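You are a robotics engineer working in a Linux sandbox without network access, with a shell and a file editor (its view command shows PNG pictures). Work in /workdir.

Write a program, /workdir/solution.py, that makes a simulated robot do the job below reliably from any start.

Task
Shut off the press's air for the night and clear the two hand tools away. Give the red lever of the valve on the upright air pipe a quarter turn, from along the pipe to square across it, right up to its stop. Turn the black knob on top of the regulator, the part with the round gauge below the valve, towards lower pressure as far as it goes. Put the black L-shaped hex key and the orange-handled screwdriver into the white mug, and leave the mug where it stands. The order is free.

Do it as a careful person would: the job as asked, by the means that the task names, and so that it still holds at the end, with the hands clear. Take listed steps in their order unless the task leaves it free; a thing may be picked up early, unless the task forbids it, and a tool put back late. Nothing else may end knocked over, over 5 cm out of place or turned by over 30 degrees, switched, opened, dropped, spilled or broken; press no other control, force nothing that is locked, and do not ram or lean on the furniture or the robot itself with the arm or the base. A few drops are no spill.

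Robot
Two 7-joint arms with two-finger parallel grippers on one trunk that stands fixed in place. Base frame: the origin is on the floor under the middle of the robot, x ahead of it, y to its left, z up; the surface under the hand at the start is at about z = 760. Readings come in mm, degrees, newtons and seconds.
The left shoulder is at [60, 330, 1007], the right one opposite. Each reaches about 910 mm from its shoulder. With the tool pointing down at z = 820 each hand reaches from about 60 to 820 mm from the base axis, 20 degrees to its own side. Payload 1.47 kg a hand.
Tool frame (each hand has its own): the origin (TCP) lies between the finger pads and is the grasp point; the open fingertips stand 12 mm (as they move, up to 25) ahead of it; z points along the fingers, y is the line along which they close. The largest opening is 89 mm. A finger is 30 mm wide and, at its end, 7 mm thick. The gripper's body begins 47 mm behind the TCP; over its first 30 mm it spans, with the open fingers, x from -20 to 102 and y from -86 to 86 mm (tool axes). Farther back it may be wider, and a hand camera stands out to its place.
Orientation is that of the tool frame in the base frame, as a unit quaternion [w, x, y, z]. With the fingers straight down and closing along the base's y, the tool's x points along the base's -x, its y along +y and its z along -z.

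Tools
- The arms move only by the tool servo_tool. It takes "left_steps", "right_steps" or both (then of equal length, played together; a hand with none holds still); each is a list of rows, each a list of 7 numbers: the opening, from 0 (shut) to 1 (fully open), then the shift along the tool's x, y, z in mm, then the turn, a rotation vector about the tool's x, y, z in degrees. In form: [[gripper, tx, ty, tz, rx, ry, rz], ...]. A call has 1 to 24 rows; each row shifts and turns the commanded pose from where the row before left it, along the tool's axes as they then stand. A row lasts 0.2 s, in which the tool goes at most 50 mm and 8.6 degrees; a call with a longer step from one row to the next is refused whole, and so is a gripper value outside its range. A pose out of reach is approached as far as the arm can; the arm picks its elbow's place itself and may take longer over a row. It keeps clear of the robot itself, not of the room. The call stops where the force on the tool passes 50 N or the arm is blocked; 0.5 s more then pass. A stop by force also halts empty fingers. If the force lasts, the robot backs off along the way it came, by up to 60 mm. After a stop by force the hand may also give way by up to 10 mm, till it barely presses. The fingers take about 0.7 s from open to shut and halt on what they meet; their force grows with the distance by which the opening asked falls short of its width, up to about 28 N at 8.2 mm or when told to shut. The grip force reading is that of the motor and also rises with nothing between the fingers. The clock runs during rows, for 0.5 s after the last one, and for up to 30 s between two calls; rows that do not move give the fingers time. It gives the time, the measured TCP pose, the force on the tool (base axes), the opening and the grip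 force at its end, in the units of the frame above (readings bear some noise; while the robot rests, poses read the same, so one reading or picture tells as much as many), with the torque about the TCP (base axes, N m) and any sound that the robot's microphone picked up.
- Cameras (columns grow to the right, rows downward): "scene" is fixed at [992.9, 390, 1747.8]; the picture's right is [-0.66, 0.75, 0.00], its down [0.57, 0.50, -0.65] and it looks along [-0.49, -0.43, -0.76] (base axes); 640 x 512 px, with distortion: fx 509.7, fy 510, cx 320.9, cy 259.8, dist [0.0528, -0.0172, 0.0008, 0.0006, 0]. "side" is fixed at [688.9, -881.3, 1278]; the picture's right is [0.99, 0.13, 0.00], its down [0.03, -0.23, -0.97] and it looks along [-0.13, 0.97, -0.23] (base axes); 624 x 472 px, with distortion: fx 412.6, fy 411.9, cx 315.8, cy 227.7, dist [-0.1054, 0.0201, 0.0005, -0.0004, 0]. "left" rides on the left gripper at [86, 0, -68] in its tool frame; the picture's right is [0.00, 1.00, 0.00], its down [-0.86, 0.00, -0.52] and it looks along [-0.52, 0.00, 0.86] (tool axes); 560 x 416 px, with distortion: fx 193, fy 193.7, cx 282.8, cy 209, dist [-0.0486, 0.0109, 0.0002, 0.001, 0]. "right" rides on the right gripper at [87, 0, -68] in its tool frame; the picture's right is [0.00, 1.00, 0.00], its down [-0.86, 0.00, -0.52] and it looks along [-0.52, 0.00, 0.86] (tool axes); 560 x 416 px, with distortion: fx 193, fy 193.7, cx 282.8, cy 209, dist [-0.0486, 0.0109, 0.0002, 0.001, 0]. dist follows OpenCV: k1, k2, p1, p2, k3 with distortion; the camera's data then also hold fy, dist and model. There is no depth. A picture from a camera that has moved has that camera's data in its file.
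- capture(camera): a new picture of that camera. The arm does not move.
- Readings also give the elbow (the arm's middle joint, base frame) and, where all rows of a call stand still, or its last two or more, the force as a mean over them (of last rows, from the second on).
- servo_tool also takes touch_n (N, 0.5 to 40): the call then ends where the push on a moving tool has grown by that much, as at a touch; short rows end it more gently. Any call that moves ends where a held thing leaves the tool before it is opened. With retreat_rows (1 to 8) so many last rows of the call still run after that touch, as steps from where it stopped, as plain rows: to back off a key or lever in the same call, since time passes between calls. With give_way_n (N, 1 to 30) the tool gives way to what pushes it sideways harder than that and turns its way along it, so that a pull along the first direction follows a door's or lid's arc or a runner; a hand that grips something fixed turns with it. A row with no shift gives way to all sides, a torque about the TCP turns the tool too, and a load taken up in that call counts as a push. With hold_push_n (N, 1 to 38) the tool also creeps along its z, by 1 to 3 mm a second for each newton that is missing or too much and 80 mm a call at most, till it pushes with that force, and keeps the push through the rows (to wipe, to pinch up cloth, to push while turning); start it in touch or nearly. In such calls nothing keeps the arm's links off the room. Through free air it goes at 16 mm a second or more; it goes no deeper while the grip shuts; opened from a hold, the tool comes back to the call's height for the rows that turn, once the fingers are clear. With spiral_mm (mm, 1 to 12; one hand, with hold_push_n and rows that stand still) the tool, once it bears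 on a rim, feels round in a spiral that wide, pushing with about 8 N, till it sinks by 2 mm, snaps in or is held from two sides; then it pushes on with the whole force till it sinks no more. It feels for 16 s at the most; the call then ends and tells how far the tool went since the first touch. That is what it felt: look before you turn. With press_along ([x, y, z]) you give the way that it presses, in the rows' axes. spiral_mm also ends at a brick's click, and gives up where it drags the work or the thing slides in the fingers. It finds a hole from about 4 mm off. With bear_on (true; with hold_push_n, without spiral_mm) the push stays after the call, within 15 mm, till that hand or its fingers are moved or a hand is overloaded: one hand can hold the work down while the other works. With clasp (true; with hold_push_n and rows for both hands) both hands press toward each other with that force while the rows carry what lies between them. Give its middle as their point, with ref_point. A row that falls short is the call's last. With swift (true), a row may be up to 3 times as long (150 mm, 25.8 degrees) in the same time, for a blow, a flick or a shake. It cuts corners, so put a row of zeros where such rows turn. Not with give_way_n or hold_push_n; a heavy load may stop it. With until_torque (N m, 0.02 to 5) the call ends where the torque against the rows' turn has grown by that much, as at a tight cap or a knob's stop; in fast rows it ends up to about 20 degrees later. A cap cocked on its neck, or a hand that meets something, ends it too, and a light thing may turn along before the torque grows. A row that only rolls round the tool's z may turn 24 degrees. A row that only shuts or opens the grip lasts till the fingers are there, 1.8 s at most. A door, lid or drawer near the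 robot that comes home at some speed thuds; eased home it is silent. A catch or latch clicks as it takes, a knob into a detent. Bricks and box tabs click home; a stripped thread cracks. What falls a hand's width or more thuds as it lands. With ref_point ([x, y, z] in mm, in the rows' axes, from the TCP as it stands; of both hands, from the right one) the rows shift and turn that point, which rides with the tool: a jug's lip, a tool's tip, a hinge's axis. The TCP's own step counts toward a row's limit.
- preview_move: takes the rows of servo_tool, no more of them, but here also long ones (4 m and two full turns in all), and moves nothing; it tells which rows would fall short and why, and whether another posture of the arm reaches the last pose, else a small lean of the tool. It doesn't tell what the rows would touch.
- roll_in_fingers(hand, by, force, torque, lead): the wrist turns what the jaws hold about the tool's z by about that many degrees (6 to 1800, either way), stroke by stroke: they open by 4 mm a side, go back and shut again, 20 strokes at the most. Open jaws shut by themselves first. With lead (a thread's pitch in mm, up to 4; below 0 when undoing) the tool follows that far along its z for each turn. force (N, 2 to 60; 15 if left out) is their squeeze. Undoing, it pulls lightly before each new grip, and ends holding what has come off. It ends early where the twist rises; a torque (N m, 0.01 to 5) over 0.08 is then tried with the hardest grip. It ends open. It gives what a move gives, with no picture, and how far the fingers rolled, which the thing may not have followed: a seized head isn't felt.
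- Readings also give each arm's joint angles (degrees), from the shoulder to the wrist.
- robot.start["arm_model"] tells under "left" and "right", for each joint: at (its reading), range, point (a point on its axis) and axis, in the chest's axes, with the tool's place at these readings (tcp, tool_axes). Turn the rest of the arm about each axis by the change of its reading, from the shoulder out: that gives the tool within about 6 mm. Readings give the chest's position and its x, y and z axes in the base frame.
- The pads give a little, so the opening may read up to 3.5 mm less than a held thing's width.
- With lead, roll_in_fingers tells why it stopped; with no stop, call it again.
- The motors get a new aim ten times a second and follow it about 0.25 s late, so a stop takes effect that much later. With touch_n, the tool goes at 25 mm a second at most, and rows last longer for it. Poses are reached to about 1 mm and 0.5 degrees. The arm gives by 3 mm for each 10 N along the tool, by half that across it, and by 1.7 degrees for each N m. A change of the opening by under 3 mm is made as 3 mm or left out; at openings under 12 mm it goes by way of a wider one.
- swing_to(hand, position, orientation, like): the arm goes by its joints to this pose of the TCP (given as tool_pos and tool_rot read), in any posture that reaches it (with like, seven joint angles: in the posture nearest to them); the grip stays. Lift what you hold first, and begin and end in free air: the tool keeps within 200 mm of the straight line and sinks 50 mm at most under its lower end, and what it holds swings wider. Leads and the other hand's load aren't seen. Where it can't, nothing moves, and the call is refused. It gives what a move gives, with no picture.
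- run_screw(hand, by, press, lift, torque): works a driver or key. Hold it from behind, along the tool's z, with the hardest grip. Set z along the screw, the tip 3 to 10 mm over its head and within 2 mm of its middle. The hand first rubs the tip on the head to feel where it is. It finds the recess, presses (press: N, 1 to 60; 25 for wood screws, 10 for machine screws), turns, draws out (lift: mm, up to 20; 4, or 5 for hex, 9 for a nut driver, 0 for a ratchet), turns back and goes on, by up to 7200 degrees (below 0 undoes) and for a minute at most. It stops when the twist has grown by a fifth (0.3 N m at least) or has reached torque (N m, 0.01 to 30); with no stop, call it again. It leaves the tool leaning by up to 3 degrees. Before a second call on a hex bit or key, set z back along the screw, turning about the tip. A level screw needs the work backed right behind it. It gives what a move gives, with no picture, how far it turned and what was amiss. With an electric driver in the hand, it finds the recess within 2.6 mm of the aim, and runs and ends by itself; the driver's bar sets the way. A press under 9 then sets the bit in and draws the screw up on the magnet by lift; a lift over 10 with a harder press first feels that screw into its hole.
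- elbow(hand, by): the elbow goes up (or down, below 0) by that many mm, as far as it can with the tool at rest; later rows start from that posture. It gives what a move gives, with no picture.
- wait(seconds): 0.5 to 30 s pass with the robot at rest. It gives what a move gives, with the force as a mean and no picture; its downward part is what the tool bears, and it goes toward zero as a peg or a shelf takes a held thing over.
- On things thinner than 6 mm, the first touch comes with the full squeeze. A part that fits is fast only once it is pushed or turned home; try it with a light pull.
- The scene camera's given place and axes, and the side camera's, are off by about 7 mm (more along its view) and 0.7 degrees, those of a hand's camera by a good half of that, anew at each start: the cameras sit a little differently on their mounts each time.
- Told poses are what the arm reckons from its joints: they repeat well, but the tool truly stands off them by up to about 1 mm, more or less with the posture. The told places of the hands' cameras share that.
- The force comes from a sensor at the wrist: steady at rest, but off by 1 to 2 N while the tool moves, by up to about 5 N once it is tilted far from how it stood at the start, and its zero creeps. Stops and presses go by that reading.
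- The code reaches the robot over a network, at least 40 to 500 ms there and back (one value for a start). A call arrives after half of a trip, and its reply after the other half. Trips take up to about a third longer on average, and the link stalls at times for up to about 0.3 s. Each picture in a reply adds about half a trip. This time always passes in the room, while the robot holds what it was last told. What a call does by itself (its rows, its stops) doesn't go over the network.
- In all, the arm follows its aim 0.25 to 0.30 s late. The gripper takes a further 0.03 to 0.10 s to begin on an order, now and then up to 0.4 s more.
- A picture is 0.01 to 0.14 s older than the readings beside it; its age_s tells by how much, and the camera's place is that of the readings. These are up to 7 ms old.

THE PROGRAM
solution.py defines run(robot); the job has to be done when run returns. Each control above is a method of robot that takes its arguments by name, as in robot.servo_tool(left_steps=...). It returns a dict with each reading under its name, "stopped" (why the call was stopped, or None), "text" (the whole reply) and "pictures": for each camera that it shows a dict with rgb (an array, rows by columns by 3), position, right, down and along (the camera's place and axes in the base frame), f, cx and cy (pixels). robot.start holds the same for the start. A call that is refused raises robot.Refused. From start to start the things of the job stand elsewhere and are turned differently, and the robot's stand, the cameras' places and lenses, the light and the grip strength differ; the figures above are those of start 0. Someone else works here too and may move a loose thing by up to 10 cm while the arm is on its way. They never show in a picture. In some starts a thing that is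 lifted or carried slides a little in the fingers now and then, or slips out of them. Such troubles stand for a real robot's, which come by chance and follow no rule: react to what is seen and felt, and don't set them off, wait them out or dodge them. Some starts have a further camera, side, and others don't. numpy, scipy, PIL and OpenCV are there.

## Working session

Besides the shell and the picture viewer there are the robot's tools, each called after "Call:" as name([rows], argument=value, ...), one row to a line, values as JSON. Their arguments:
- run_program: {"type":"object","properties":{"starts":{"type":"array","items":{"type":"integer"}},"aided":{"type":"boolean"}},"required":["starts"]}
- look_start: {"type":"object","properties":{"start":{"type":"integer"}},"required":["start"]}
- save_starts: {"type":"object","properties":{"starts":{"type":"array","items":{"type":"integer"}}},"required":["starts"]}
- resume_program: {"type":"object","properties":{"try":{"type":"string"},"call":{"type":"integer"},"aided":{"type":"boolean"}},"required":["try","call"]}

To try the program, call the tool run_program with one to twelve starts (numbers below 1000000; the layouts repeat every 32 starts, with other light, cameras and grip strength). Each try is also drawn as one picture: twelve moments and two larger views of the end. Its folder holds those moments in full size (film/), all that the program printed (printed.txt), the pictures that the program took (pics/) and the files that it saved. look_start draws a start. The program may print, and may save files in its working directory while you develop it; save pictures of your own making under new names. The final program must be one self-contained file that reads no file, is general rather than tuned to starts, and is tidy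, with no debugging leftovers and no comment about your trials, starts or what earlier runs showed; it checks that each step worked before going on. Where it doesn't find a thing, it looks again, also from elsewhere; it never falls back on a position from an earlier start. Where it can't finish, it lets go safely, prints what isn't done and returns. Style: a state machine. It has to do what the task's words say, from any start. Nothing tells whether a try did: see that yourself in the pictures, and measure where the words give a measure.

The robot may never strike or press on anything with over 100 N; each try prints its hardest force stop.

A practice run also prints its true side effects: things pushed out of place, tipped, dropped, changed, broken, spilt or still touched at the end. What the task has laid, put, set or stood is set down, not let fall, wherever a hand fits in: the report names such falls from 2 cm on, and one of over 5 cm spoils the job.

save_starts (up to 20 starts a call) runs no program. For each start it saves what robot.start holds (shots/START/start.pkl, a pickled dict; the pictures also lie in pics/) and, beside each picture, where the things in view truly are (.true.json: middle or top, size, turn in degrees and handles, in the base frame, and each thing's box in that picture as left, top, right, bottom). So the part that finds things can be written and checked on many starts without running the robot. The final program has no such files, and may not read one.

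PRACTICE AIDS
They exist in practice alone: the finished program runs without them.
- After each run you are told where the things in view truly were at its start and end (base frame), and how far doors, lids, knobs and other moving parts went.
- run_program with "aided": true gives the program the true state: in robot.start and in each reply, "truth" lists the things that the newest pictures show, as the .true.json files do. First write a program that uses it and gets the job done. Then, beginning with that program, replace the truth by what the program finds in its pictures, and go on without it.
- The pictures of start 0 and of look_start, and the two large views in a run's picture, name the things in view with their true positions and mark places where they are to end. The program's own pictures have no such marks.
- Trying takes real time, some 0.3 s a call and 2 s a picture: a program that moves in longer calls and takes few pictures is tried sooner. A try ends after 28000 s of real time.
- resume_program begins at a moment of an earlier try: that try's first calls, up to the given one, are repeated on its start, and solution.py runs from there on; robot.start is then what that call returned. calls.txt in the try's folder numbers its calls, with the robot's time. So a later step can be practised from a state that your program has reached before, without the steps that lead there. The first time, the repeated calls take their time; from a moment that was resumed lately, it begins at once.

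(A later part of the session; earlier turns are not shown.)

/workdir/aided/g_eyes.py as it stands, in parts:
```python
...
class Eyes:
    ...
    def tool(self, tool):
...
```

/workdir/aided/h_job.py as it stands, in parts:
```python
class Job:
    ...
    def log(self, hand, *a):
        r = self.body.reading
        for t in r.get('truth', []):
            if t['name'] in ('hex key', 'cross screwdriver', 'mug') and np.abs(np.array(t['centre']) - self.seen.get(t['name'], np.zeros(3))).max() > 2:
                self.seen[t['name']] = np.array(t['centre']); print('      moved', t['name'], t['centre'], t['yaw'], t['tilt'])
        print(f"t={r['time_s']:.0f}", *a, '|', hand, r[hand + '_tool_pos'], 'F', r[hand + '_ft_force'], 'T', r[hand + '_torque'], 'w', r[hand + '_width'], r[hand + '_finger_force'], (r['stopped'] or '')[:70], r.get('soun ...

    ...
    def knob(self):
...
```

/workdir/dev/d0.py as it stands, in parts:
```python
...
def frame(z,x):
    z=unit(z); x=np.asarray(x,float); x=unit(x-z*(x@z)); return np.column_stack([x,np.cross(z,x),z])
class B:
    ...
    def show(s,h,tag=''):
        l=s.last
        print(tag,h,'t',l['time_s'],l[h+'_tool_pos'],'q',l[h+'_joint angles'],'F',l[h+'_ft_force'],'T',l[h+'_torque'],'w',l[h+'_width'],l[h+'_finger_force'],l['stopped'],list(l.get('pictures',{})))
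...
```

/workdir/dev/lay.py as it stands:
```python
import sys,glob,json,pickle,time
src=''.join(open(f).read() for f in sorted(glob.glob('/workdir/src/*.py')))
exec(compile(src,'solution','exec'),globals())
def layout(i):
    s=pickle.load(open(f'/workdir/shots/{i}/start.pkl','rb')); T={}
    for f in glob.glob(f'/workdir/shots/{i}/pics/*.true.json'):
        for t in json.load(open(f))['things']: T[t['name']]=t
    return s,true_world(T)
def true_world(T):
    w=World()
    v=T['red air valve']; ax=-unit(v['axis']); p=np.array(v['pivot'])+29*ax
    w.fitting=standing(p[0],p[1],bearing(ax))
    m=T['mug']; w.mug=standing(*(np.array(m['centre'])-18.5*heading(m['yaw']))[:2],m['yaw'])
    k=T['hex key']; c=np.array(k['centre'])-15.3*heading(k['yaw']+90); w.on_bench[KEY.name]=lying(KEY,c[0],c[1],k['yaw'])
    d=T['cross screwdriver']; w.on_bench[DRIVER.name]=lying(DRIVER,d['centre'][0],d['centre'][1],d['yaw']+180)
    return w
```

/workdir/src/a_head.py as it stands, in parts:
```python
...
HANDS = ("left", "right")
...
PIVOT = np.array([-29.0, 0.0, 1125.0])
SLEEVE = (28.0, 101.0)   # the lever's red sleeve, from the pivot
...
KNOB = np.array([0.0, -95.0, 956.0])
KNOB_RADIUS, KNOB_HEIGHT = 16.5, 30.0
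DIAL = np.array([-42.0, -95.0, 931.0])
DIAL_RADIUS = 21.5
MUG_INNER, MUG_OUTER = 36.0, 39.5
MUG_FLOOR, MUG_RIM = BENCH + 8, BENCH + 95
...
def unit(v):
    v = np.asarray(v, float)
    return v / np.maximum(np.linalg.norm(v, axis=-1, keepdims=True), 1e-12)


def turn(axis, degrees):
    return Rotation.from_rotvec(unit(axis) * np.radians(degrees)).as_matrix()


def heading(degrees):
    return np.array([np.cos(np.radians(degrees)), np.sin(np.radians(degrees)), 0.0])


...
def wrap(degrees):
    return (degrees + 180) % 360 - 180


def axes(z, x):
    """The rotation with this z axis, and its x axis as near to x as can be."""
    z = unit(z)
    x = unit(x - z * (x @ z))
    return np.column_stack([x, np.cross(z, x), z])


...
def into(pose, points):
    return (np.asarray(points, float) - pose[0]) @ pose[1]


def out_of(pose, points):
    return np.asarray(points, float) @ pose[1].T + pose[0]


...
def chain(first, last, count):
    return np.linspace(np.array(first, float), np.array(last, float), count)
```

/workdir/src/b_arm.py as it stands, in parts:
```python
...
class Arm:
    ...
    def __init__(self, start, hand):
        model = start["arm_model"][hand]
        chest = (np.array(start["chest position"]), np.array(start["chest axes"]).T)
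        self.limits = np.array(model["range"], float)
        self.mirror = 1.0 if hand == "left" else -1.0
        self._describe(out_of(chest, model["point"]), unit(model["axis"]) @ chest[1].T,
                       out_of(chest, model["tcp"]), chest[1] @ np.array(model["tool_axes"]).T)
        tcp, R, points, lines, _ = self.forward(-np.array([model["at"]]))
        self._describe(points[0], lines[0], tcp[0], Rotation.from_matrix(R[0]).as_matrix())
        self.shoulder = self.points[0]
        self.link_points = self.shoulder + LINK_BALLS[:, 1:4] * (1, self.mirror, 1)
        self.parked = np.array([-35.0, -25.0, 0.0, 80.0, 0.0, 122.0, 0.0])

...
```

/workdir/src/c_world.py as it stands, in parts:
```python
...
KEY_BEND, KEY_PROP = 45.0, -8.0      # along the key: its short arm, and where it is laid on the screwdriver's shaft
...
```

View /workdir/v/m1.png

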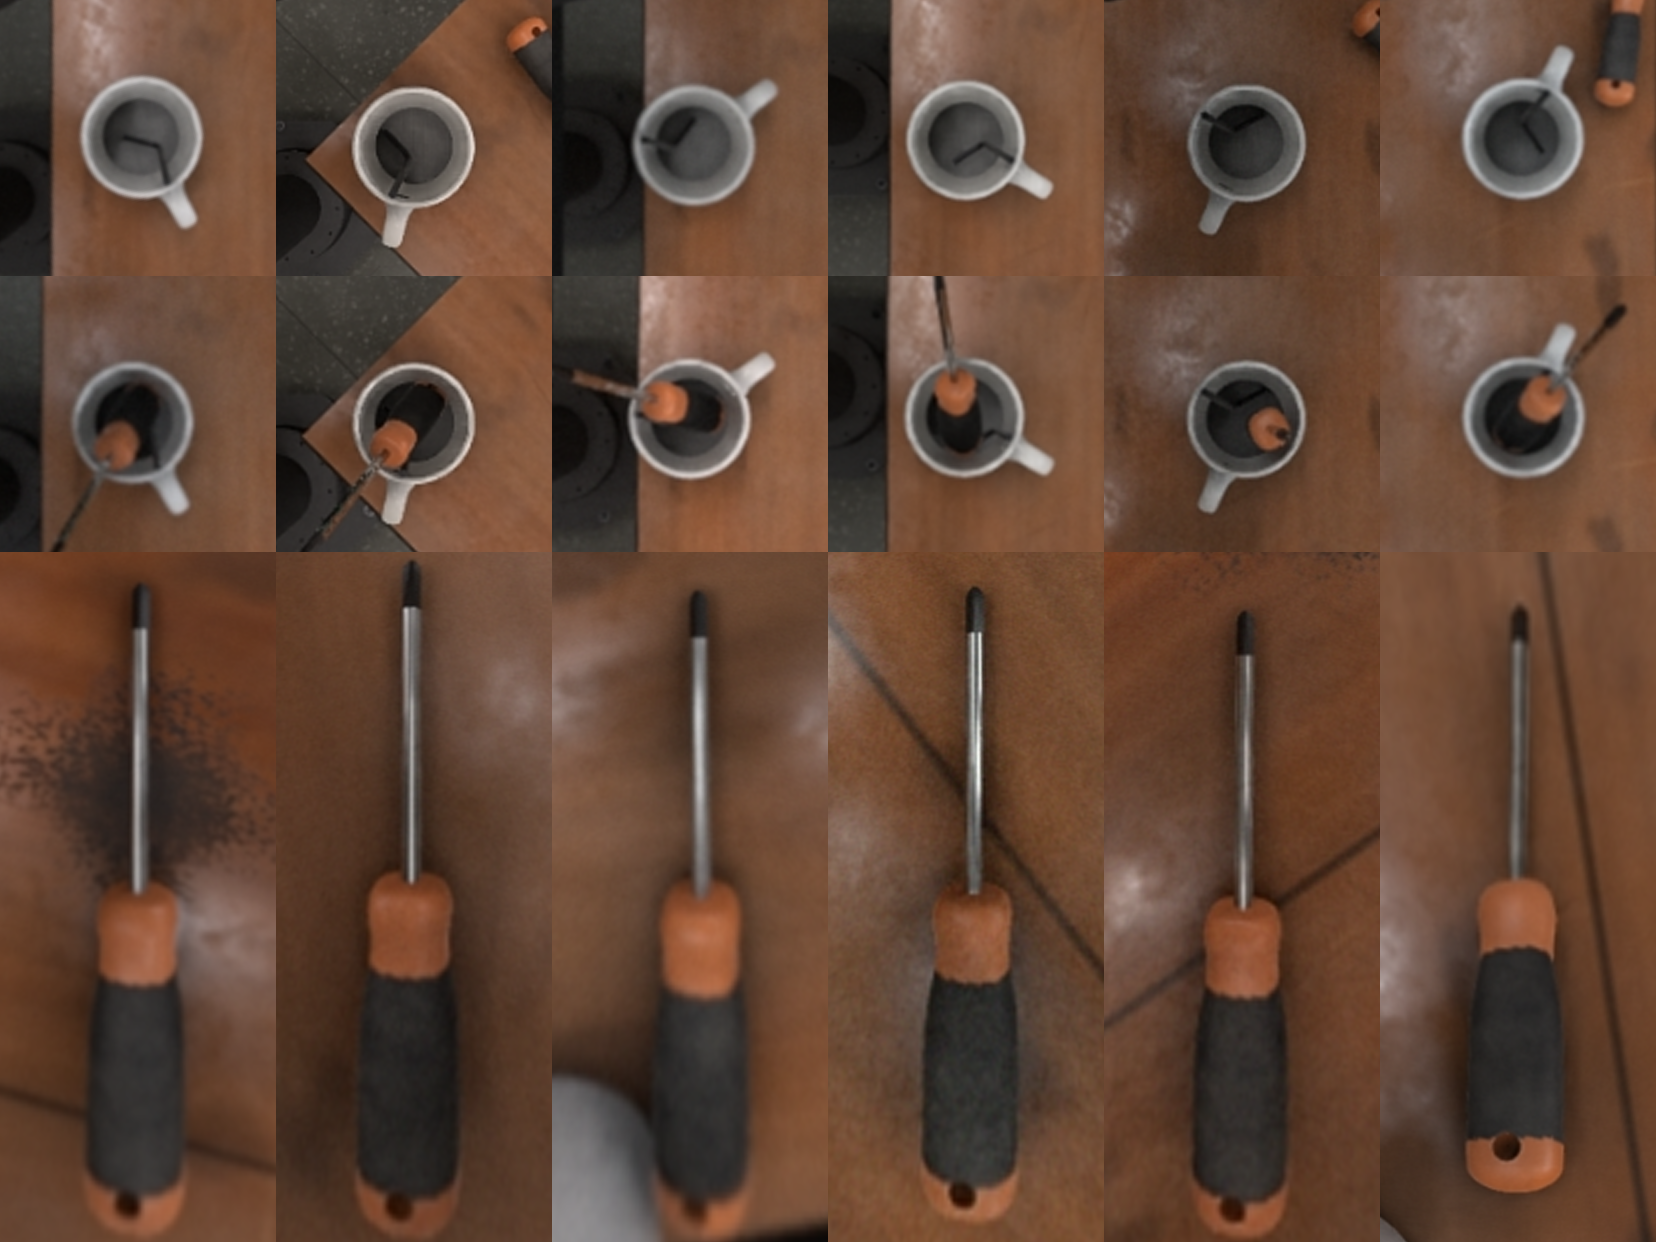

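```bash
cd /workdir && cat > src/g_sight.py <<'E'


# ---------------------------------------------------------------- outlines

# Weights for the logarithms of red, green and blue: how the inside of an edge differs from its outside.
DARK, PALE, GREY = (-1.2, 0, 0), (0, 0, 1.2), (-1.5, 0, 1.5)
RED, BRASS, ORANGE = (1.5, -1.5, 0), (0.8, 0.8, -1.6), (1.5, 0, -1.5)


def edge(first, last, count, colour, out, radius=0.0, facing=(0, 0, 0)):
    """Bits of the outline of a line with that radius: place, tangent, outward side, seen from, colour, radius."""
    first, last = np.array(first, float), np.array(last, float)
    return np.array([[*(first + (last - first) * (k + 0.5) / count), *unit(last - first), *out, *facing, *colour, radius]
                     for k in range(count)])


def bar(first, last, count, colour, radius):
    return np.vstack([edge(a, b, count, colour, (0, 0, 0), radius) for a, b in ((first, last), (last, first))])


def ring(centre, radius, count, colour, side=1, facing=0, frame=np.eye(3)):
    """A circle about the frame's z; with facing, only its near (1) or far (-1) part counts."""
    bits = []
    for yaw in np.arange(count) * 360 / count:
        out, along = frame @ heading(yaw), frame @ heading(yaw + 90)
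        place = centre + radius * out
        bits.append(edge(place - along, place + along, 1, colour, side * out, facing=facing * out))
    return np.vstack(bits)


def mirrored(bits):
    return np.vstack([bits, bits * ((1, -1, 1) * 4 + (1, 1, 1, 1))])


class Outline:
    """The edges of a thing in its own frame, in parts that all have to show."""

    def __init__(self, *parts, seesaw=0.0):
        bits = np.vstack(parts).astype(np.float32)
        self.place, self.tangent, self.out, self.facing, self.colour = (bits[:, k:k + 3] for k in range(0, 15, 3))
        self.radius = bits[:, 15]
        self.parts = np.repeat(np.eye(len(parts), dtype=np.float32), [len(part) for part in parts], axis=0)
        self.seesaw = seesaw      # when it slopes, it rests this far from its origin

    def poses(self, states):
        """The poses for rows of x, y, z, yaw, pitch and roll."""
        points = states[:, :3] + self.seesaw * np.abs(np.sin(np.radians(states[:, 4:5]))) * Z
        return points, Rotation.from_euler("ZYX", states[:, 3:], degrees=True).as_matrix()

    def pose(self, state):
        points, turns = self.poses(state[None])
        return points[0], turns[0]


HAND_OUTLINE = Outline(
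    mirrored(edge((14, 44.5, 11.2), (-14, 44.5, 11.2), 7, DARK, Z)),
    mirrored(edge((-15, 44.5, 10), (-15, 44.5, -20), 7, DARK, -X)),
    mirrored(edge((15, 45.5, 11.2), (15, 49.5, 11.2), 3, DARK, Z)),
    mirrored(edge((15, 51.5, 9), (15, 55, -18), 7, DARK, Y)),
    edge((20, -25, -47), (20, 25, -47), 10, PALE, Z))
KEY_OUTLINE = Outline(
    bar((-46, 0, 0), (-2, 0, 0), 5, DARK, 2.6), bar((-2, 0, 0), (40, 0, 0), 5, DARK, 2.6),
    bar((45, 6, 0), (45, 32, 0), 4, DARK, 2.6),
    np.vstack([edge((-45.5, -1, 0), (-45.5, 1, 0), 2, DARK, -X, 2), edge((44, 31, 0), (46, 31, 0), 2, DARK, Y, 2)]),
    seesaw=KEY_BEND)
DRIVER_OUTLINE = Outline(
    np.vstack([bar((26, 0, 0), (42, 0, 0), 2, DARK, 14), bar((42, 0, 0), (82, 0, 0), 5, DARK, 15.7)]),
    np.vstack([edge((21, -7, 11), (21, 7, 11), 4, GREY, -X), edge((84, -10, 13), (84, 10, 13), 4, GREY, X)]),
    bar((-8, 0, 0), (-98, 0, 0), 9, GREY, 3))
MUG_OUTLINE = Outline(
    ring(MUG_RIM * Z, MUG_OUTER, 40, PALE, facing=-1),
    ring(MUG_RIM * Z, MUG_INNER - 0.5, 20, np.multiply(PALE, 2), side=-1))
HANDLE_OUTLINE = Outline(np.vstack([bar((48, 0, 838), (72, 0, 832), 6, PALE, 7)]))
LEVER_OUTLINE = Outline(
    mirrored(edge((0, 5.5, SLEEVE[0] + 3), (0, 5.5, SLEEVE[1] - 3), 9, RED, Y, 3.5)),
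    np.vstack([edge((0, -6, SLEEVE[0] + 3), (0, 6, SLEEVE[0] + 3), 3, RED, -Z, 3),
               edge((0, -6, SLEEVE[1] - 3), (0, 6, SLEEVE[1] - 3), 3, RED, Z, 3)]))
NEEDLE_OUTLINE = Outline(bar((-1, 0, 3), (-1, 0, 18), 8, (0.8, -2, 0), 0.8))


def fitting_outline(lever):
    """The lever at that angle, the valve's body, the dial and the knob."""
    R, sleeve = turn(-X, lever), LEVER_OUTLINE
    return Outline(
        np.column_stack([sleeve.place @ R.T + PIVOT, sleeve.tangent @ R.T, sleeve.out @ R.T, sleeve.facing,
                         sleeve.colour, sleeve.radius]),
        bar((0, 0, 1094), (0, 0, 1118), 4, BRASS, 17.5),
        ring(DIAL, DIAL_RADIUS, 20, PALE, frame=axes(X, Z)),
        np.vstack([bar(KNOB + 4 * Z, KNOB + 26 * Z, 4, DARK, KNOB_RADIUS),
                   ring(KNOB, KNOB_RADIUS, 12, DARK, facing=1)]))


# ---------------------------------------------------------------- matching outlines to pictures

# What an open hand hides from its own camera, in the tool's frame; this is the left half.
OWN_HAND = np.array([(20, 0, -45), (20, 33, -45), (-17, 48, -32), (-17, 42, -25), (-17, 42, 14), (17, 42, 14),
                     (17, 54, 14), (17, 60, -22), (17, 76, -32), (17, 100, -62), (30, 110, -95), (50, 0, -95)], float)


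class View:
    """A picture and its camera; a hand's camera comes with the tool's pose."""

    def __init__(self, picture, hand=None, tool=None):
        self.hand, self.tool, self.picture = hand, tool, picture
        self.told = np.array(picture["position"], float)
        self.eye = self.told
        self.R = np.array([picture["right"], picture["down"], picture["along"]], float).T
        rgb = cv2.GaussianBlur(np.asarray(picture["rgb"], np.float32), (0, 0), 0.6)
        self.image = np.dstack([np.log(rgb + 10), np.ones(rgb.shape[:2], np.float32)])

    def mount(self, offset):
        """Take the camera as standing this far from its told place in the tool's frame, and blank out the hand."""
        self.eye = self.told + self.tool[1] @ offset
        corners = np.vstack([OWN_HAND, OWN_HAND[::-1] * (1, -1, 1)])
        border = np.vstack([chain(a, b, 6) for a, b in zip(corners, corners[1:])])
        pixels = self.pixels((out_of(self.tool, border) - self.eye) @ self.R)
        clear = np.ones(self.image.shape[:2], np.float32)
        cv2.fillPoly(clear, [np.round(pixels).astype(np.int32)], 0)
        self.image[..., 3] = clear

    def pixels(self, seen):
        """Pixels of points in the camera's frame."""
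        k1, k2, p1, p2, k3 = self.picture.get("dist", (0,) * 5)
        depth = np.maximum(seen[..., 2], 1e-3)
        x, y = np.clip(seen[..., 0] / depth, -3, 3), np.clip(seen[..., 1] / depth, -3, 3)
        square = x * x + y * y
        scale = 1 + square * (k1 + square * (k2 + square * k3))
        u = x * scale + 2 * p1 * x * y + p2 * (square + 2 * x * x)
        v = y * scale + p1 * (square + 2 * y * y) + 2 * p2 * x * y
        focal = self.picture["f"]
        return np.stack([focal * u + self.picture["cx"], self.picture.get("fy", focal) * v + self.picture["cy"]], -1)

    def colours(self, seen):
        """The logarithms of the colours at a table of points in the camera's frame, and whether each shows."""
        found = cv2.remap(self.image, self.pixels(seen).astype(np.float32), None, cv2.INTER_LINEAR)
        return found[..., :3], (found[..., 3] > 0.99) & (seen[..., 2] > 20)

    def colours_at(self, points):
        return self.colours((points - self.eye) @ self.R)

    def contrast(self, outline, states, slack):
        """For each state and bit of the outline: how well the edge shows, and whether it is in sight."""
        points, turns = outline.poses(states)
        to_camera = (turns.transpose(0, 2, 1) @ self.R).astype(np.float32)
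        ray = outline.place - ((self.eye - points)[:, None] @ turns).astype(np.float32)
        normal = np.cross(outline.tangent, ray)
        normal /= np.sqrt((normal ** 2).sum(-1, keepdims=True)) + 1e-6
        normal *= np.where((normal * outline.out).sum(-1, keepdims=True) < 0, np.float32(-1), np.float32(1))
        seen, normal = ray @ to_camera, normal @ to_camera
        step = np.float32(slack / self.picture["f"]) * np.abs(seen[..., 2])
        inward = np.where(outline.radius > 0, np.maximum(outline.radius - step, 0), -step)
        inside, shown_in = self.colours(seen + inward[..., None] * normal)
        outside, shown_out = self.colours(seen + (outline.radius + step)[..., None] * normal)
        shown = shown_in & shown_out & ((ray * outline.facing).sum(-1) <= 0)
        return np.tanh(((inside - outside) * outline.colour).sum(-1)) * shown, shown


def match(views, outline, states, slack=1.5, strict=0.0):
    """How well an outline shows in each state, from 0 to 1; strict gives the worst part that much weight."""
    scores = []
    for first in range(0, len(states), 4000):
        contrast, shown = map(sum, zip(*(view.contrast(outline, states[first:first + 4000], slack) for view in views)))
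        counts = np.maximum(shown.astype(np.float32) @ outline.parts, 0.5 * outline.parts.sum(0))
        parts = contrast @ outline.parts / counts
        scores.append((1 - strict) * parts.mean(1) + strict * parts.min(1))
    return np.concatenate(scores)


def refine(views, outline, state, spread, rounds=7):
    """The best state near this one, by ever closer random trials; also how well it matches."""
    rng = np.random.default_rng(0)
    for shrink in 0.6 ** np.arange(rounds):
        trials = np.vstack([state, state + rng.normal(size=(220, 6)) * spread * shrink])
        scores = match(views, outline, trials, 1.5 + 1.5 * shrink)
        state = trials[np.argsort(-scores)[:1 if shrink > 0.5 else 6]].mean(0)
    return state, match(views, outline, state[None], 2, 0.5)[0]


def search(view, outline, states, spread, keep=5):
    """The best of many rough states once they are refined, and how well it matches."""
    found = []
    scores = match([view], outline, states, 3, 0.3) if len(states) else []
    while len(found) < keep and np.max(scores, initial=0) > 0.08:
        best = states[np.argmax(scores)]
        found.append(refine([view], outline, best, spread, 5))
        apart = np.abs(states - best)
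        scores = np.where((apart[:, :2].max(1) < 14) & (np.abs(wrap(apart[:, 3:])).max(1) < 25), 0, scores)
    return max(found, key=lambda pair: pair[1], default=(None, 0.0))


def camera_offset(views):
    """How far a hand's camera stands from its told place, going by the outline of the open fingers."""
    blank = [View(dict(view.picture, position=into(view.tool, view.told), right=view.R[:, 0] @ view.tool[1],
                       down=view.R[:, 1] @ view.tool[1], along=view.R[:, 2] @ view.tool[1])) for view in views]
    shifts = np.array([(*shift, 0, 0, 0) for shift in itertools.product(np.arange(-9, 9.1, 1.5), repeat=3)])
    best = shifts[match(blank, HAND_OUTLINE, shifts, 4).argmax()]
    state, score = refine(blank, HAND_OUTLINE, best, (1, 1, 1, 0, 0, 0))
    return -state[:3], score
E
cat > dev/data.py <<'E'
from lay import *
import re,os
def shots(pattern='0[12]*',tags='.'):
    """(file, view, truth, names seen) of hand pictures with open fingers"""
    for f in sorted(glob.glob(f'/workdir/runs/{pattern}/*.pkl')):
        if not re.search(tags,f.split('/')[-1]): continue
        x=pickle.load(open(f,'rb'))
        if len(x)!=4 or x[0]['rgb'].shape!=(416,560,3): continue
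        c,rd,T,seen=x
        h=min(HANDS,key=lambda h:np.linalg.norm(np.array(rd[h+'_tool_pos'])-c['position']))
        if rd[h+'_width']<87: continue
        w,x,y,z=rd[h+'_tool_rot']
        yield f[14:-4],View(c,h,(np.array(rd[h+'_tool_pos']),Rotation.from_quat([x,y,z,w]).as_matrix())),T,seen
def key_of(f,v): return int(f.split('start')[1].split('/')[0]),v.hand
def offsets(): return pickle.load(open('/workdir/dev/offsets.pkl','rb'))
def draw(v,outline,state,im=None,s=2,col=(0,255,0)):
    if im is None: im=cv2.resize(np.ascontiguousarray(v.picture['rgb']),None,fx=s,fy=s,interpolation=cv2.INTER_CUBIC)
    p=outline.pose(np.asarray(state,float)); ray=outline.place-into(p,v.eye); n=unit(np.cross(outline.tangent,ray)); n*=np.where((n*outline.out).sum(1,keepdims=True)<0,-1,1)
    ok=(ray*outline.facing).sum(1)<=0
    for u in v.pixels((out_of(p,outline.place+n*outline.radius[:,None])-v.eye)@v.R)[ok]:
        cv2.circle(im,tuple(np.round((u+0.5)*s-0.5).astype(int)),1,col,-1)
    return im
np.set_printoptions(precision=2,suppress=True,linewidth=200)
E
cat > dev/cal.py <<'E'
from data import *
import collections
G=collections.defaultdict(list)
for f,v,T,seen in shots():
    G[key_of(f,v)].append(v)
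out={};sc=[]
t=time.time()
for k,vs in sorted(G.items()):
    pick=vs[::max(1,len(vs)//6)][:6]
    o,s=camera_offset(pick); out[k]=o
    singles=np.array([camera_offset([v])[0] for v in pick])
    print(k,len(vs),o,round(s,2),'single dev',np.abs(singles-o).max(1))
O=np.array(list(out.values())); print(O.mean(0),O.std(0),time.time()-t)
pickle.dump(out,open('/workdir/dev/offsets.pkl','wb'))
E
export OMP_NUM_THREADS=1; cd dev && python cal.py
```

```text
(0, 'left') 2 [-1.34  1.2   5.22] 0.55 single dev [0.16 2.81]
(0, 'right') 7 [ 2.43 -2.28 -2.31] 0.51 single dev [0.24 0.55 0.9  3.   0.58 2.07]
(1, 'left') 4 [-1.45  0.01 -7.69] 0.46 single dev [2.5  0.3  1.67 0.34]
(1, 'right') 8 [-2.65  2.05  1.56] 0.46 single dev [0.25 0.54 0.52 0.59 0.09 0.58]
(2, 'left') 63 [-1.77 -0.02 -0.63] 0.45 single dev [0.57 0.92 0.49 3.01 0.6  1.24]
(2, 'right') 12 [ 4.15 -3.07  3.22] 0.38 single dev [1.51 3.01 2.93 2.99 4.16 0.61]
(3, 'left') 2 [-1.86 -1.16  4.8 ] 0.57 single dev [0.06 0.14]
(3, 'right') 11 [ 1.64  0.11 -5.01] 0.52 single dev [1.87 1.87 0.25 0.4  0.22 0.31]
(6, 'left') 2 [ 4.24  1.54 -5.78] 0.36 single dev [0.25 0.13]
(6, 'right') 24 [ 1.75 -0.57 -1.87] 0.43 single dev [2.27 4.62 0.24 0.4  1.94 0.5 ]
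(10, 'left') 35 [-6.91  1.29  5.7 ] 0.47 single dev [0.57 0.5  2.58 0.16 0.42 2.91]
(10, 'right') 9 [ 0.2  -5.85  4.2 ] 0.43 single dev [0.17 0.45 1.08 1.47 0.45 0.31]
(11, 'left') 31 [-1.19  3.58 -1.35] 0.45 single dev [0.66 0.42 0.25 0.33 0.48 0.39]
(11, 'right') 7 [-1.48  1.39  5.94] 0.51 single dev [0.56 0.26 0.47 0.5  0.45 0.37]
(12, 'left') 8 [1.24 0.83 0.25] 0.49 single dev [0.6  0.36 0.42 0.61 0.27 2.7 ]
(12, 'right') 3 [ 4.82 -0.43 -3.27] 0.48 single dev [0.41 2.22 0.57]
(16, 'left') 7 [-4.18  1.16  5.06] 0.46 single dev [2.61 2.64 2.35 0.33 0.34 0.29]
(16, 'right') 6 [ 2.77 -6.17 -5.4 ] 0.44 single dev [5.41 0.24 2.01 2.1  0.37 2.14]
(17, 'left') 15 [ 3.25 -2.43 -3.49] 0.49 single dev [0.3  0.51 8.14 0.33 0.47 2.03]
(18, 'left') 12 [ 1.92 -2.32  0.65] 0.42 single dev [1.58 2.52 1.2  0.3  0.79 0.47]
(18, 'right') 51 [ 1.3  -4.48 -1.17] 0.47 single dev [2.47 2.42 0.35 0.3  0.21 0.25]
(20, 'left') 11 [-0.66  0.65  2.22] 0.49 single dev [1.99 2.23 2.76 0.69 0.48 0.6 ]
(20, 'right') 2 [-2.95  5.09  2.92] 0.42 single dev [0.08 0.1 ]
(21, 'left') 14 [-0.44  2.88  6.79] 0.5 single dev [1.36 1.17 0.74 0.13 0.48 0.54]
(21, 'right') 22 [ 1.3  -4.19  7.11] 0.28 single dev [1.54 0.8  1.39 0.49 0.22 1.2 ]
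(23, 'left') 4 [  4.72   4.77 -11.13] 0.27 single dev [0.38 0.47 0.71 0.9 ]
(23, 'right') 10 [-5.61 -3.56  0.8 ] 0.42 single dev [ 0.28  0.85  0.17  0.72 14.22 14.13]
(24, 'left') 7 [  1.09   1.18 -10.67] 0.34 single dev [2.27 2.04 0.32 1.37 0.77 0.87]
(24, 'right') 2 [0.13 2.88 2.08] 0.42 single dev [0.2  0.16]
(25, 'left') 8 [ 3.78 -0.95 -4.18] 0.4 single dev [0.43 1.16 0.61 0.74 1.41 2.3 ]
(25, 'right') 70 [-0.63 -2.82 -3.16] 0.57 single dev [0.21 2.06 0.16 0.1  2.3  1.78]
(26, 'left') 47 [ 5.62 -0.49 -5.84] 0.46 single dev [1.89 2.34 1.95 0.24 0.21 0.25]
(26, 'right') 5 [ 1.83 -1.8  -6.5 ] 0.53 single dev [0.41 0.1  0.22 0.81 0.63]
(27, 'left') 8 [-2.72  1.18 -4.17] 0.39 single dev [0.17 0.11 1.73 2.13 0.77 3.24]
(27, 'right') 32 [-2.18 -0.36  4.55] 0.52 single dev [0.16 0.23 0.12 2.46 0.23 0.21]
(28, 'left') 30 [ 6.33 -0.11 -5.86] 0.35 single dev [1.71 1.73 1.46 1.21 2.24 0.76]
(28, 'right') 8 [-0.86 -1.58 -2.5 ] 0.49 single dev [0.32 0.29 2.39 2.56 0.29 2.4 ]
(30, 'left') 20 [  5.32  -2.28 -11.17] 0.34 single dev [0.85 0.54 0.81 2.04 2.57 1.72]
(30, 'right') 4 [ 7.65  4.63 -7.77] 0.44 single dev [2.16 2.11 0.39 3.44]
[ 0.73 -0.27 -1.23] [3.27 2.7  5.11] 17.302189350128174
```

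```bash
cd /workdir && ls -la . src aided dev && wc -l src/*.py aided/*.py && cat src/a_head.py src/b_arm.py
```

```text
.:
total 108
drwxr-xr-x 12 agent agent  4096 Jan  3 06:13 .
drwxr-xr-x 22 root  root   4096 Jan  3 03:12 ..
drwxr-xr-x  2 agent agent  4096 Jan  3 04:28 aided
drwxr-xr-x  2 agent agent  4096 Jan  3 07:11 dev
drwxr-xr-x  2 agent agent  4096 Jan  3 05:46 exp
drwxr-xr-x  4 agent agent  4096 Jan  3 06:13 old
drwxr-xr-x  2 agent agent  4096 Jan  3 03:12 pics
drwxr-xr-x 69 agent agent  4096 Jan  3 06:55 runs
drwxr-xr-x 34 agent agent  4096 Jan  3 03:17 shots
-rw-r--r--  1 agent agent 56446 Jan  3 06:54 solution.py
drwxr-xr-x  2 agent agent  4096 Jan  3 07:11 src
drwxr-xr-x  3 agent agent  4096 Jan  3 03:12 start0
-rw-r--r--  1 agent agent   521 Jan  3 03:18 tab.py
drwxr-xr-x  2 agent agent  4096 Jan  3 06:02 v

aided:
total 24
drwxr-xr-x  2 agent agent  4096 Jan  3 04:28 .
drwxr-xr-x 12 agent agent  4096 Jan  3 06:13 ..
-rw-r--r--  1 agent agent  1821 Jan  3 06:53 g_eyes.py
-rw-r--r--  1 agent agent 10851 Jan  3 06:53 h_job.py

dev:
total 10084
drwxr-xr-x  2 agent agent    4096 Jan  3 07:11 .
drwxr-xr-x 12 agent agent    4096 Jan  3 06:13 ..
-rw-r--r--  1 agent agent 1376384 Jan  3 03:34 V0.npy
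-rw-r--r--  1 agent agent 2064512 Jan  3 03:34 V1.npy
-rw-r--r--  1 agent agent 1605760 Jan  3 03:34 V2.npy
-rw-r--r--  1 agent agent 1949824 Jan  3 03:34 V3.npy
-rw-r--r--  1 agent agent 1835136 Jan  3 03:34 V4.npy
-rw-r--r--  1 agent agent 1376384 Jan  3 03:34 V5.npy
-rw-r--r--  1 agent agent    2026 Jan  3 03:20 base.py
-rw-r--r--  1 agent agent     518 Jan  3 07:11 cal.py
-rw-r--r--  1 agent agent    1351 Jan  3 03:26 cam0.py
-rw-r--r--  1 agent agent    4461 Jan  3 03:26 d0.py
-rw-r--r--  1 agent agent    1435 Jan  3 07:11 data.py
-rw-r--r--  1 agent agent    1224 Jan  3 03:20 e1.py
-rw-r--r--  1 agent agent    2454 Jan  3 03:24 e2.py
-rw-r--r--  1 agent agent    1447 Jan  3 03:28 e3.py
-rw-r--r--  1 agent agent    2451 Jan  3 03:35 e4.py
-rw-r--r--  1 agent agent    1272 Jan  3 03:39 e5.py
-rw-r--r--  1 agent agent    1084 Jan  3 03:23 kin0.py
-rw-r--r--  1 agent agent     886 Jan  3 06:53 lay.py
-rw-r--r--  1 agent agent     905 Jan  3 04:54 map.py
-rw-r--r--  1 agent agent     497 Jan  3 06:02 mont.py
-rw-r--r--  1 agent agent    2473 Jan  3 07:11 offsets.pkl
-rw-r--r--  1 agent agent    2201 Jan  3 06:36 p1.py
-rw-r--r--  1 agent agent     482 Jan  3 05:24 p2.py
-rw-r--r--  1 agent agent     778 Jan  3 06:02 sw.py
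-rw-r--r--  1 agent agent     992 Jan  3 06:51 t.py
-rw-r--r--  1 agent agent    1657 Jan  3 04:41 x1.py

src:
total 76
drwxr-xr-x  2 agent agent  4096 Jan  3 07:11 .
drwxr-xr-x 12 agent agent  4096 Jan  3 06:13 ..
-rw-r--r--  1 agent agent  2501 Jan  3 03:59 a_head.py
-rw-r--r--  1 agent agent  6958 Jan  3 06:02 b_arm.py
-rw-r--r--  1 agent agent  6341 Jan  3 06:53 c_world.py
-rw-r--r--  1 agent agent  8765 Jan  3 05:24 d_plan.py
-rw-r--r--  1 agent agent 13098 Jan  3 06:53 e_ways.py
-rw-r--r--  1 agent agent  6111 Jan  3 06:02 f_body.py
-rw-r--r--  1 agent agent 10687 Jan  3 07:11 g_sight.py
   95 src/a_head.py
  127 src/b_arm.py
  133 src/c_world.py
  178 src/d_plan.py
  243 src/e_ways.py
  131 src/f_body.py
  198 src/g_sight.py
   39 aided/g_eyes.py
  197 aided/h_job.py
 1341 total
"""Shut off the press's air and put the hex key and the screwdriver into the mug.

Lengths are in mm and angles in degrees, in the base frame unless said otherwise.
A pose is a pair (point, rotation matrix).
"""
import itertools
from dataclasses import dataclass, field, replace

import cv2
import numpy as np
from scipy import ndimage, optimize
from scipy.spatial.transform import Rotation

X, Y, Z = np.eye(3)
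HANDS = ("left", "right")
BENCH = 760.0            # height of the bench top
WIDEST = 89.0            # largest opening of the fingers

# The air fitting, in its own frame: origin on the floor under the pipe, x from the
# lever towards the pipe, y away from the regulator.
PIVOT = np.array([-29.0, 0.0, 1125.0])
SLEEVE = (28.0, 101.0)   # the lever's red sleeve, from the pivot
SLEEVE_HALF = (4.0, 9.0)
KNOB = np.array([0.0, -95.0, 956.0])
KNOB_RADIUS, KNOB_HEIGHT = 16.5, 30.0
DIAL = np.array([-42.0, -95.0, 931.0])
DIAL_RADIUS = 21.5

MUG_INNER, MUG_OUTER = 36.0, 39.5
MUG_FLOOR, MUG_RIM = BENCH + 8, BENCH + 95


class Setback(Exception):
    """A step did not work out; the state machine decides what to try next."""


# ---------------------------------------------------------------- geometry

def unit(v):
    v = np.asarray(v, float)
    return v / np.maximum(np.linalg.norm(v, axis=-1, keepdims=True), 1e-12)


def turn(axis, degrees):
    return Rotation.from_rotvec(unit(axis) * np.radians(degrees)).as_matrix()


def heading(degrees):
    return np.array([np.cos(np.radians(degrees)), np.sin(np.radians(degrees)), 0.0])


def bearing(v):
    return np.degrees(np.arctan2(v[1], v[0]))


def wrap(degrees):
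    return (degrees + 180) % 360 - 180


def axes(z, x):
    """The rotation with this z axis, and its x axis as near to x as can be."""
    z = unit(z)
    x = unit(x - z * (x @ z))
    return np.column_stack([x, np.cross(z, x), z])


def aimed(yaw, pitch):
    """The tool pointing towards yaw and down by pitch, with its camera on top."""
    return turn(Z, yaw) @ turn(Y, pitch) @ axes(X, Z)


def rotvec(R):
    return Rotation.from_matrix(R).as_rotvec()


def into(pose, points):
    return (np.asarray(points, float) - pose[0]) @ pose[1]


def out_of(pose, points):
    return np.asarray(points, float) @ pose[1].T + pose[0]


def shifted(pose, by):
    return pose[0] + by, pose[1]


def backed(pose, by):
    return shifted(pose, -by * pose[1][:, 2])


def chain(first, last, count):
    return np.linspace(np.array(first, float), np.array(last, float), count)


# ---------------------------------------------------------------- the robot's shape

# Balls that wrap the left arm stretched upward: link, place from the shoulder, radius.
LINK_BALLS = np.array([
    (1, 0, -78, 0, 52), (1, 0, -78, 55, 50), (1, 0, -75, 110, 52), (1, 0, -35, 130, 50),
    (1, 0, 0, 150, 48), (1, 0, 0, 195, 48), (2, 0, 0, 230, 47), (2, 25, -15, 270, 50),
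    (2, 52, -28, 293, 52), (3, 52, 30, 293, 48), (3, 52, 70, 293, 47), (3, 15, 65, 340, 47),
    (3, -25, 45, 375, 47), (3, -25, 0, 385, 50), (3, -25, 0, 430, 47), (4, -25, 0, 475, 47),
    (4, -25, 25, 515, 38), (4, -25, 55, 555, 33), (4, -25, 65, 595, 32), (4, -25, 55, 635, 42),
    (5, -25, -15, 635, 47), (5, -25, 20, 635, 45), (5, -65, -10, 640, 50), (5, -101, 0, 620, 42),
    (5, -101, 0, 665, 45), (5, -101, 0, 705, 40)], float)
UPPER_ARM = int(np.sum(LINK_BALLS[:, 0] <= 2))
PALM_BALLS = np.array(
    [(x, y, -53, 8) for x in (-15, 15) for y in (-42, -21, 0, 21, 42)]
    + [(0, y, -69, 25) for y in (-28, 0, 28)]
    + [(0, y, -97, 31) for y in (-22, 22)] + [(0, y, -126, 37) for y in (-14, 14)]
    + [(0, 0, -155, 40), (-42, 0, -99, 28), (58, 0, -105, 14), (90, 0, -80, 25)], float)
CAMERA_AT = np.array([86.5, 0.0, -68.0])
CAMERA_TILT = 31.2


def tip_reach(width):
    """How far the fingertips stand ahead of the TCP; they swing on a parallel linkage."""
    return np.sqrt(55.0 ** 2 - (width / 2 - 9) ** 2) - 30.0


def finger_balls(width):
    tip, inner = tip_reach(width), width / 2
    one = [(x, inner + 3.5, tip - 3.5, 3.5) for x in (-11.5, 0, 11.5)]
    one += [(x, inner + 6, tip - back, 6) for x in (-9, 9) for back in (14, 24, 34)]
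    one += [(x, inner + 10, tip - 46, 11) for x in (-4, 4)]
    one += chain((0, inner + 20, tip - 48, 8), (0, 47 + 0.35 * width, -40 - 0.3 * width, 8), 3).tolist()
    one = np.array(one)
    return np.vstack([one, one * (1, -1, 1, 1)])


def tip_corners(width):
    return np.array([(x, y, tip_reach(width)) for x in (-15, 15) for y in (-width / 2 - 7, width / 2 + 7)])


class Arm:
    """Kinematics of one arm, for many postures at once."""

    def __init__(self, start, hand):
        model = start["arm_model"][hand]
        chest = (np.array(start["chest position"]), np.array(start["chest axes"]).T)
        self.limits = np.array(model["range"], float)
        self.mirror = 1.0 if hand == "left" else -1.0
        self._describe(out_of(chest, model["point"]), unit(model["axis"]) @ chest[1].T,
                       out_of(chest, model["tcp"]), chest[1] @ np.array(model["tool_axes"]).T)
        tcp, R, points, lines, _ = self.forward(-np.array([model["at"]]))
        self._describe(points[0], lines[0], tcp[0], Rotation.from_matrix(R[0]).as_matrix())
        self.shoulder = self.points[0]
        self.link_points = self.shoulder + LINK_BALLS[:, 1:4] * (1, self.mirror, 1)
        self.parked = np.array([-35.0, -25.0, 0.0, 80.0, 0.0, 122.0, 0.0])

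    def _describe(self, points, lines, tcp, R):
        self.points, self.lines, self.tcp, self.tool = points, lines, tcp, R
        self.skew = np.array([np.cross(np.eye(3), line) for line in lines])

    def forward(self, q):
        """The tool's pose, each joint's place and axis, and each link's displacement."""
        sin, cos = np.sin(np.radians(q))[..., None, None], np.cos(np.radians(q))[..., None, None]
        R, t = np.broadcast_to(np.eye(3), (len(q), 3, 3)), np.zeros((len(q), 3))
        points, lines, links = [], [], []
        for i, (point, line, skew) in enumerate(zip(self.points, self.lines, self.skew)):
            points.append(R @ point + t)
            lines.append(R @ line)
            R = R @ (np.eye(3) + sin[:, i] * skew + (1 - cos[:, i]) * (skew @ skew))
            t = points[-1] - R @ point
            links.append((t, R))
        return R @ self.tcp + t, R @ self.tool, np.stack(points, 1), np.stack(lines, 1), links

    def pose(self, q):
        tcp, R = self.forward(np.array([q], float))[:2]
        return tcp[0], R[0]

    def settle(self, q, points, turns, rounds, damping):
        """Least joint motion towards the poses, as the servo does it; also what is still missing."""
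        for left in range(rounds, -1, -1):
            tcp, R, places, lines, _ = self.forward(q)
            E = turns @ R.transpose(0, 2, 1)
            sine = np.stack([E[:, 2, 1] - E[:, 1, 2], E[:, 0, 2] - E[:, 2, 0], E[:, 1, 0] - E[:, 0, 1]], 1) / 2
            angle = np.arctan2(np.linalg.norm(sine, axis=1), (np.trace(E, axis1=1, axis2=2) - 1) / 2)
            error = np.hstack([(points - tcp) / 200, unit(sine) * angle[:, None]])
            if not left:
                return q, 200 * np.linalg.norm(error, axis=1)
            Jt = np.concatenate([np.cross(lines, tcp[:, None] - places) / 200, lines], 2)
            J = Jt.transpose(0, 2, 1)
            step = (Jt @ np.linalg.solve(J @ Jt + damping * np.eye(6), error[..., None]))[..., 0]
            step *= np.minimum(1, 0.5 / (np.abs(step).max(1, keepdims=True) + 1e-9))
            q = np.clip(q + np.degrees(step), self.limits[:, 0], self.limits[:, 1])

    def reaches(self, points, turns):
        """Whether the wrist can be near enough to the shoulder for these poses."""
        offset = points - 247 * turns[..., 2] - self.shoulder
        along = (offset * turns[..., 2]).sum(-1)
        return np.hypot(along, np.sqrt((offset ** 2).sum(-1) - along ** 2) - 76) < 650

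    def easy(self, q):
        """Whether the postures keep away from the joints' ends and from the stretched elbow."""
        low = np.maximum(self.limits[:, 0] + 14, (-161, -100, -161, 27, -161, -80, -161))
        high = np.minimum(self.limits[:, 1] - 14, (161, 100, 161, 158, 161, 150, 161))
        return np.all((q >= low) & (q <= high), axis=-1)

    def guesses(self, points, rng):
        """Random elbow-up postures that face the points."""
        count = len(points)
        offset = points - self.shoulder
        swivel = rng.normal(0, 30, count)
        facing = -self.mirror * np.degrees(np.arctan2(offset[:, 1], offset[:, 0]))
        return np.column_stack([facing - swivel, rng.uniform(5, 55, count), swivel, rng.uniform(60, 110, count),
                                rng.uniform(-130, 130, count), rng.uniform(-40, 90, count),
                                rng.uniform(-130, 130, count)])

    def balls(self, q, in_tool):
        """Centres of the balls of the links, followed by those that ride with the tool."""
        tcp, R, _, _, links = self.forward(q)
        centres = [links[int(k)][1] @ point + links[int(k)][0] for k, point in zip(LINK_BALLS[:, 0], self.link_points)]
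        return np.concatenate([np.stack(centres, 1), in_tool @ R.transpose(0, 2, 1) + tcp[:, None]], 1)

    def apart(self, a, b):
        """The farthest that any part from the elbow on lies from itself in two postures."""
        centres = self.balls(np.array([a, b], float), PALM_BALLS[:, :3])[:, UPPER_ARM:]
        return np.linalg.norm(centres[0] - centres[1], axis=1).max()
```

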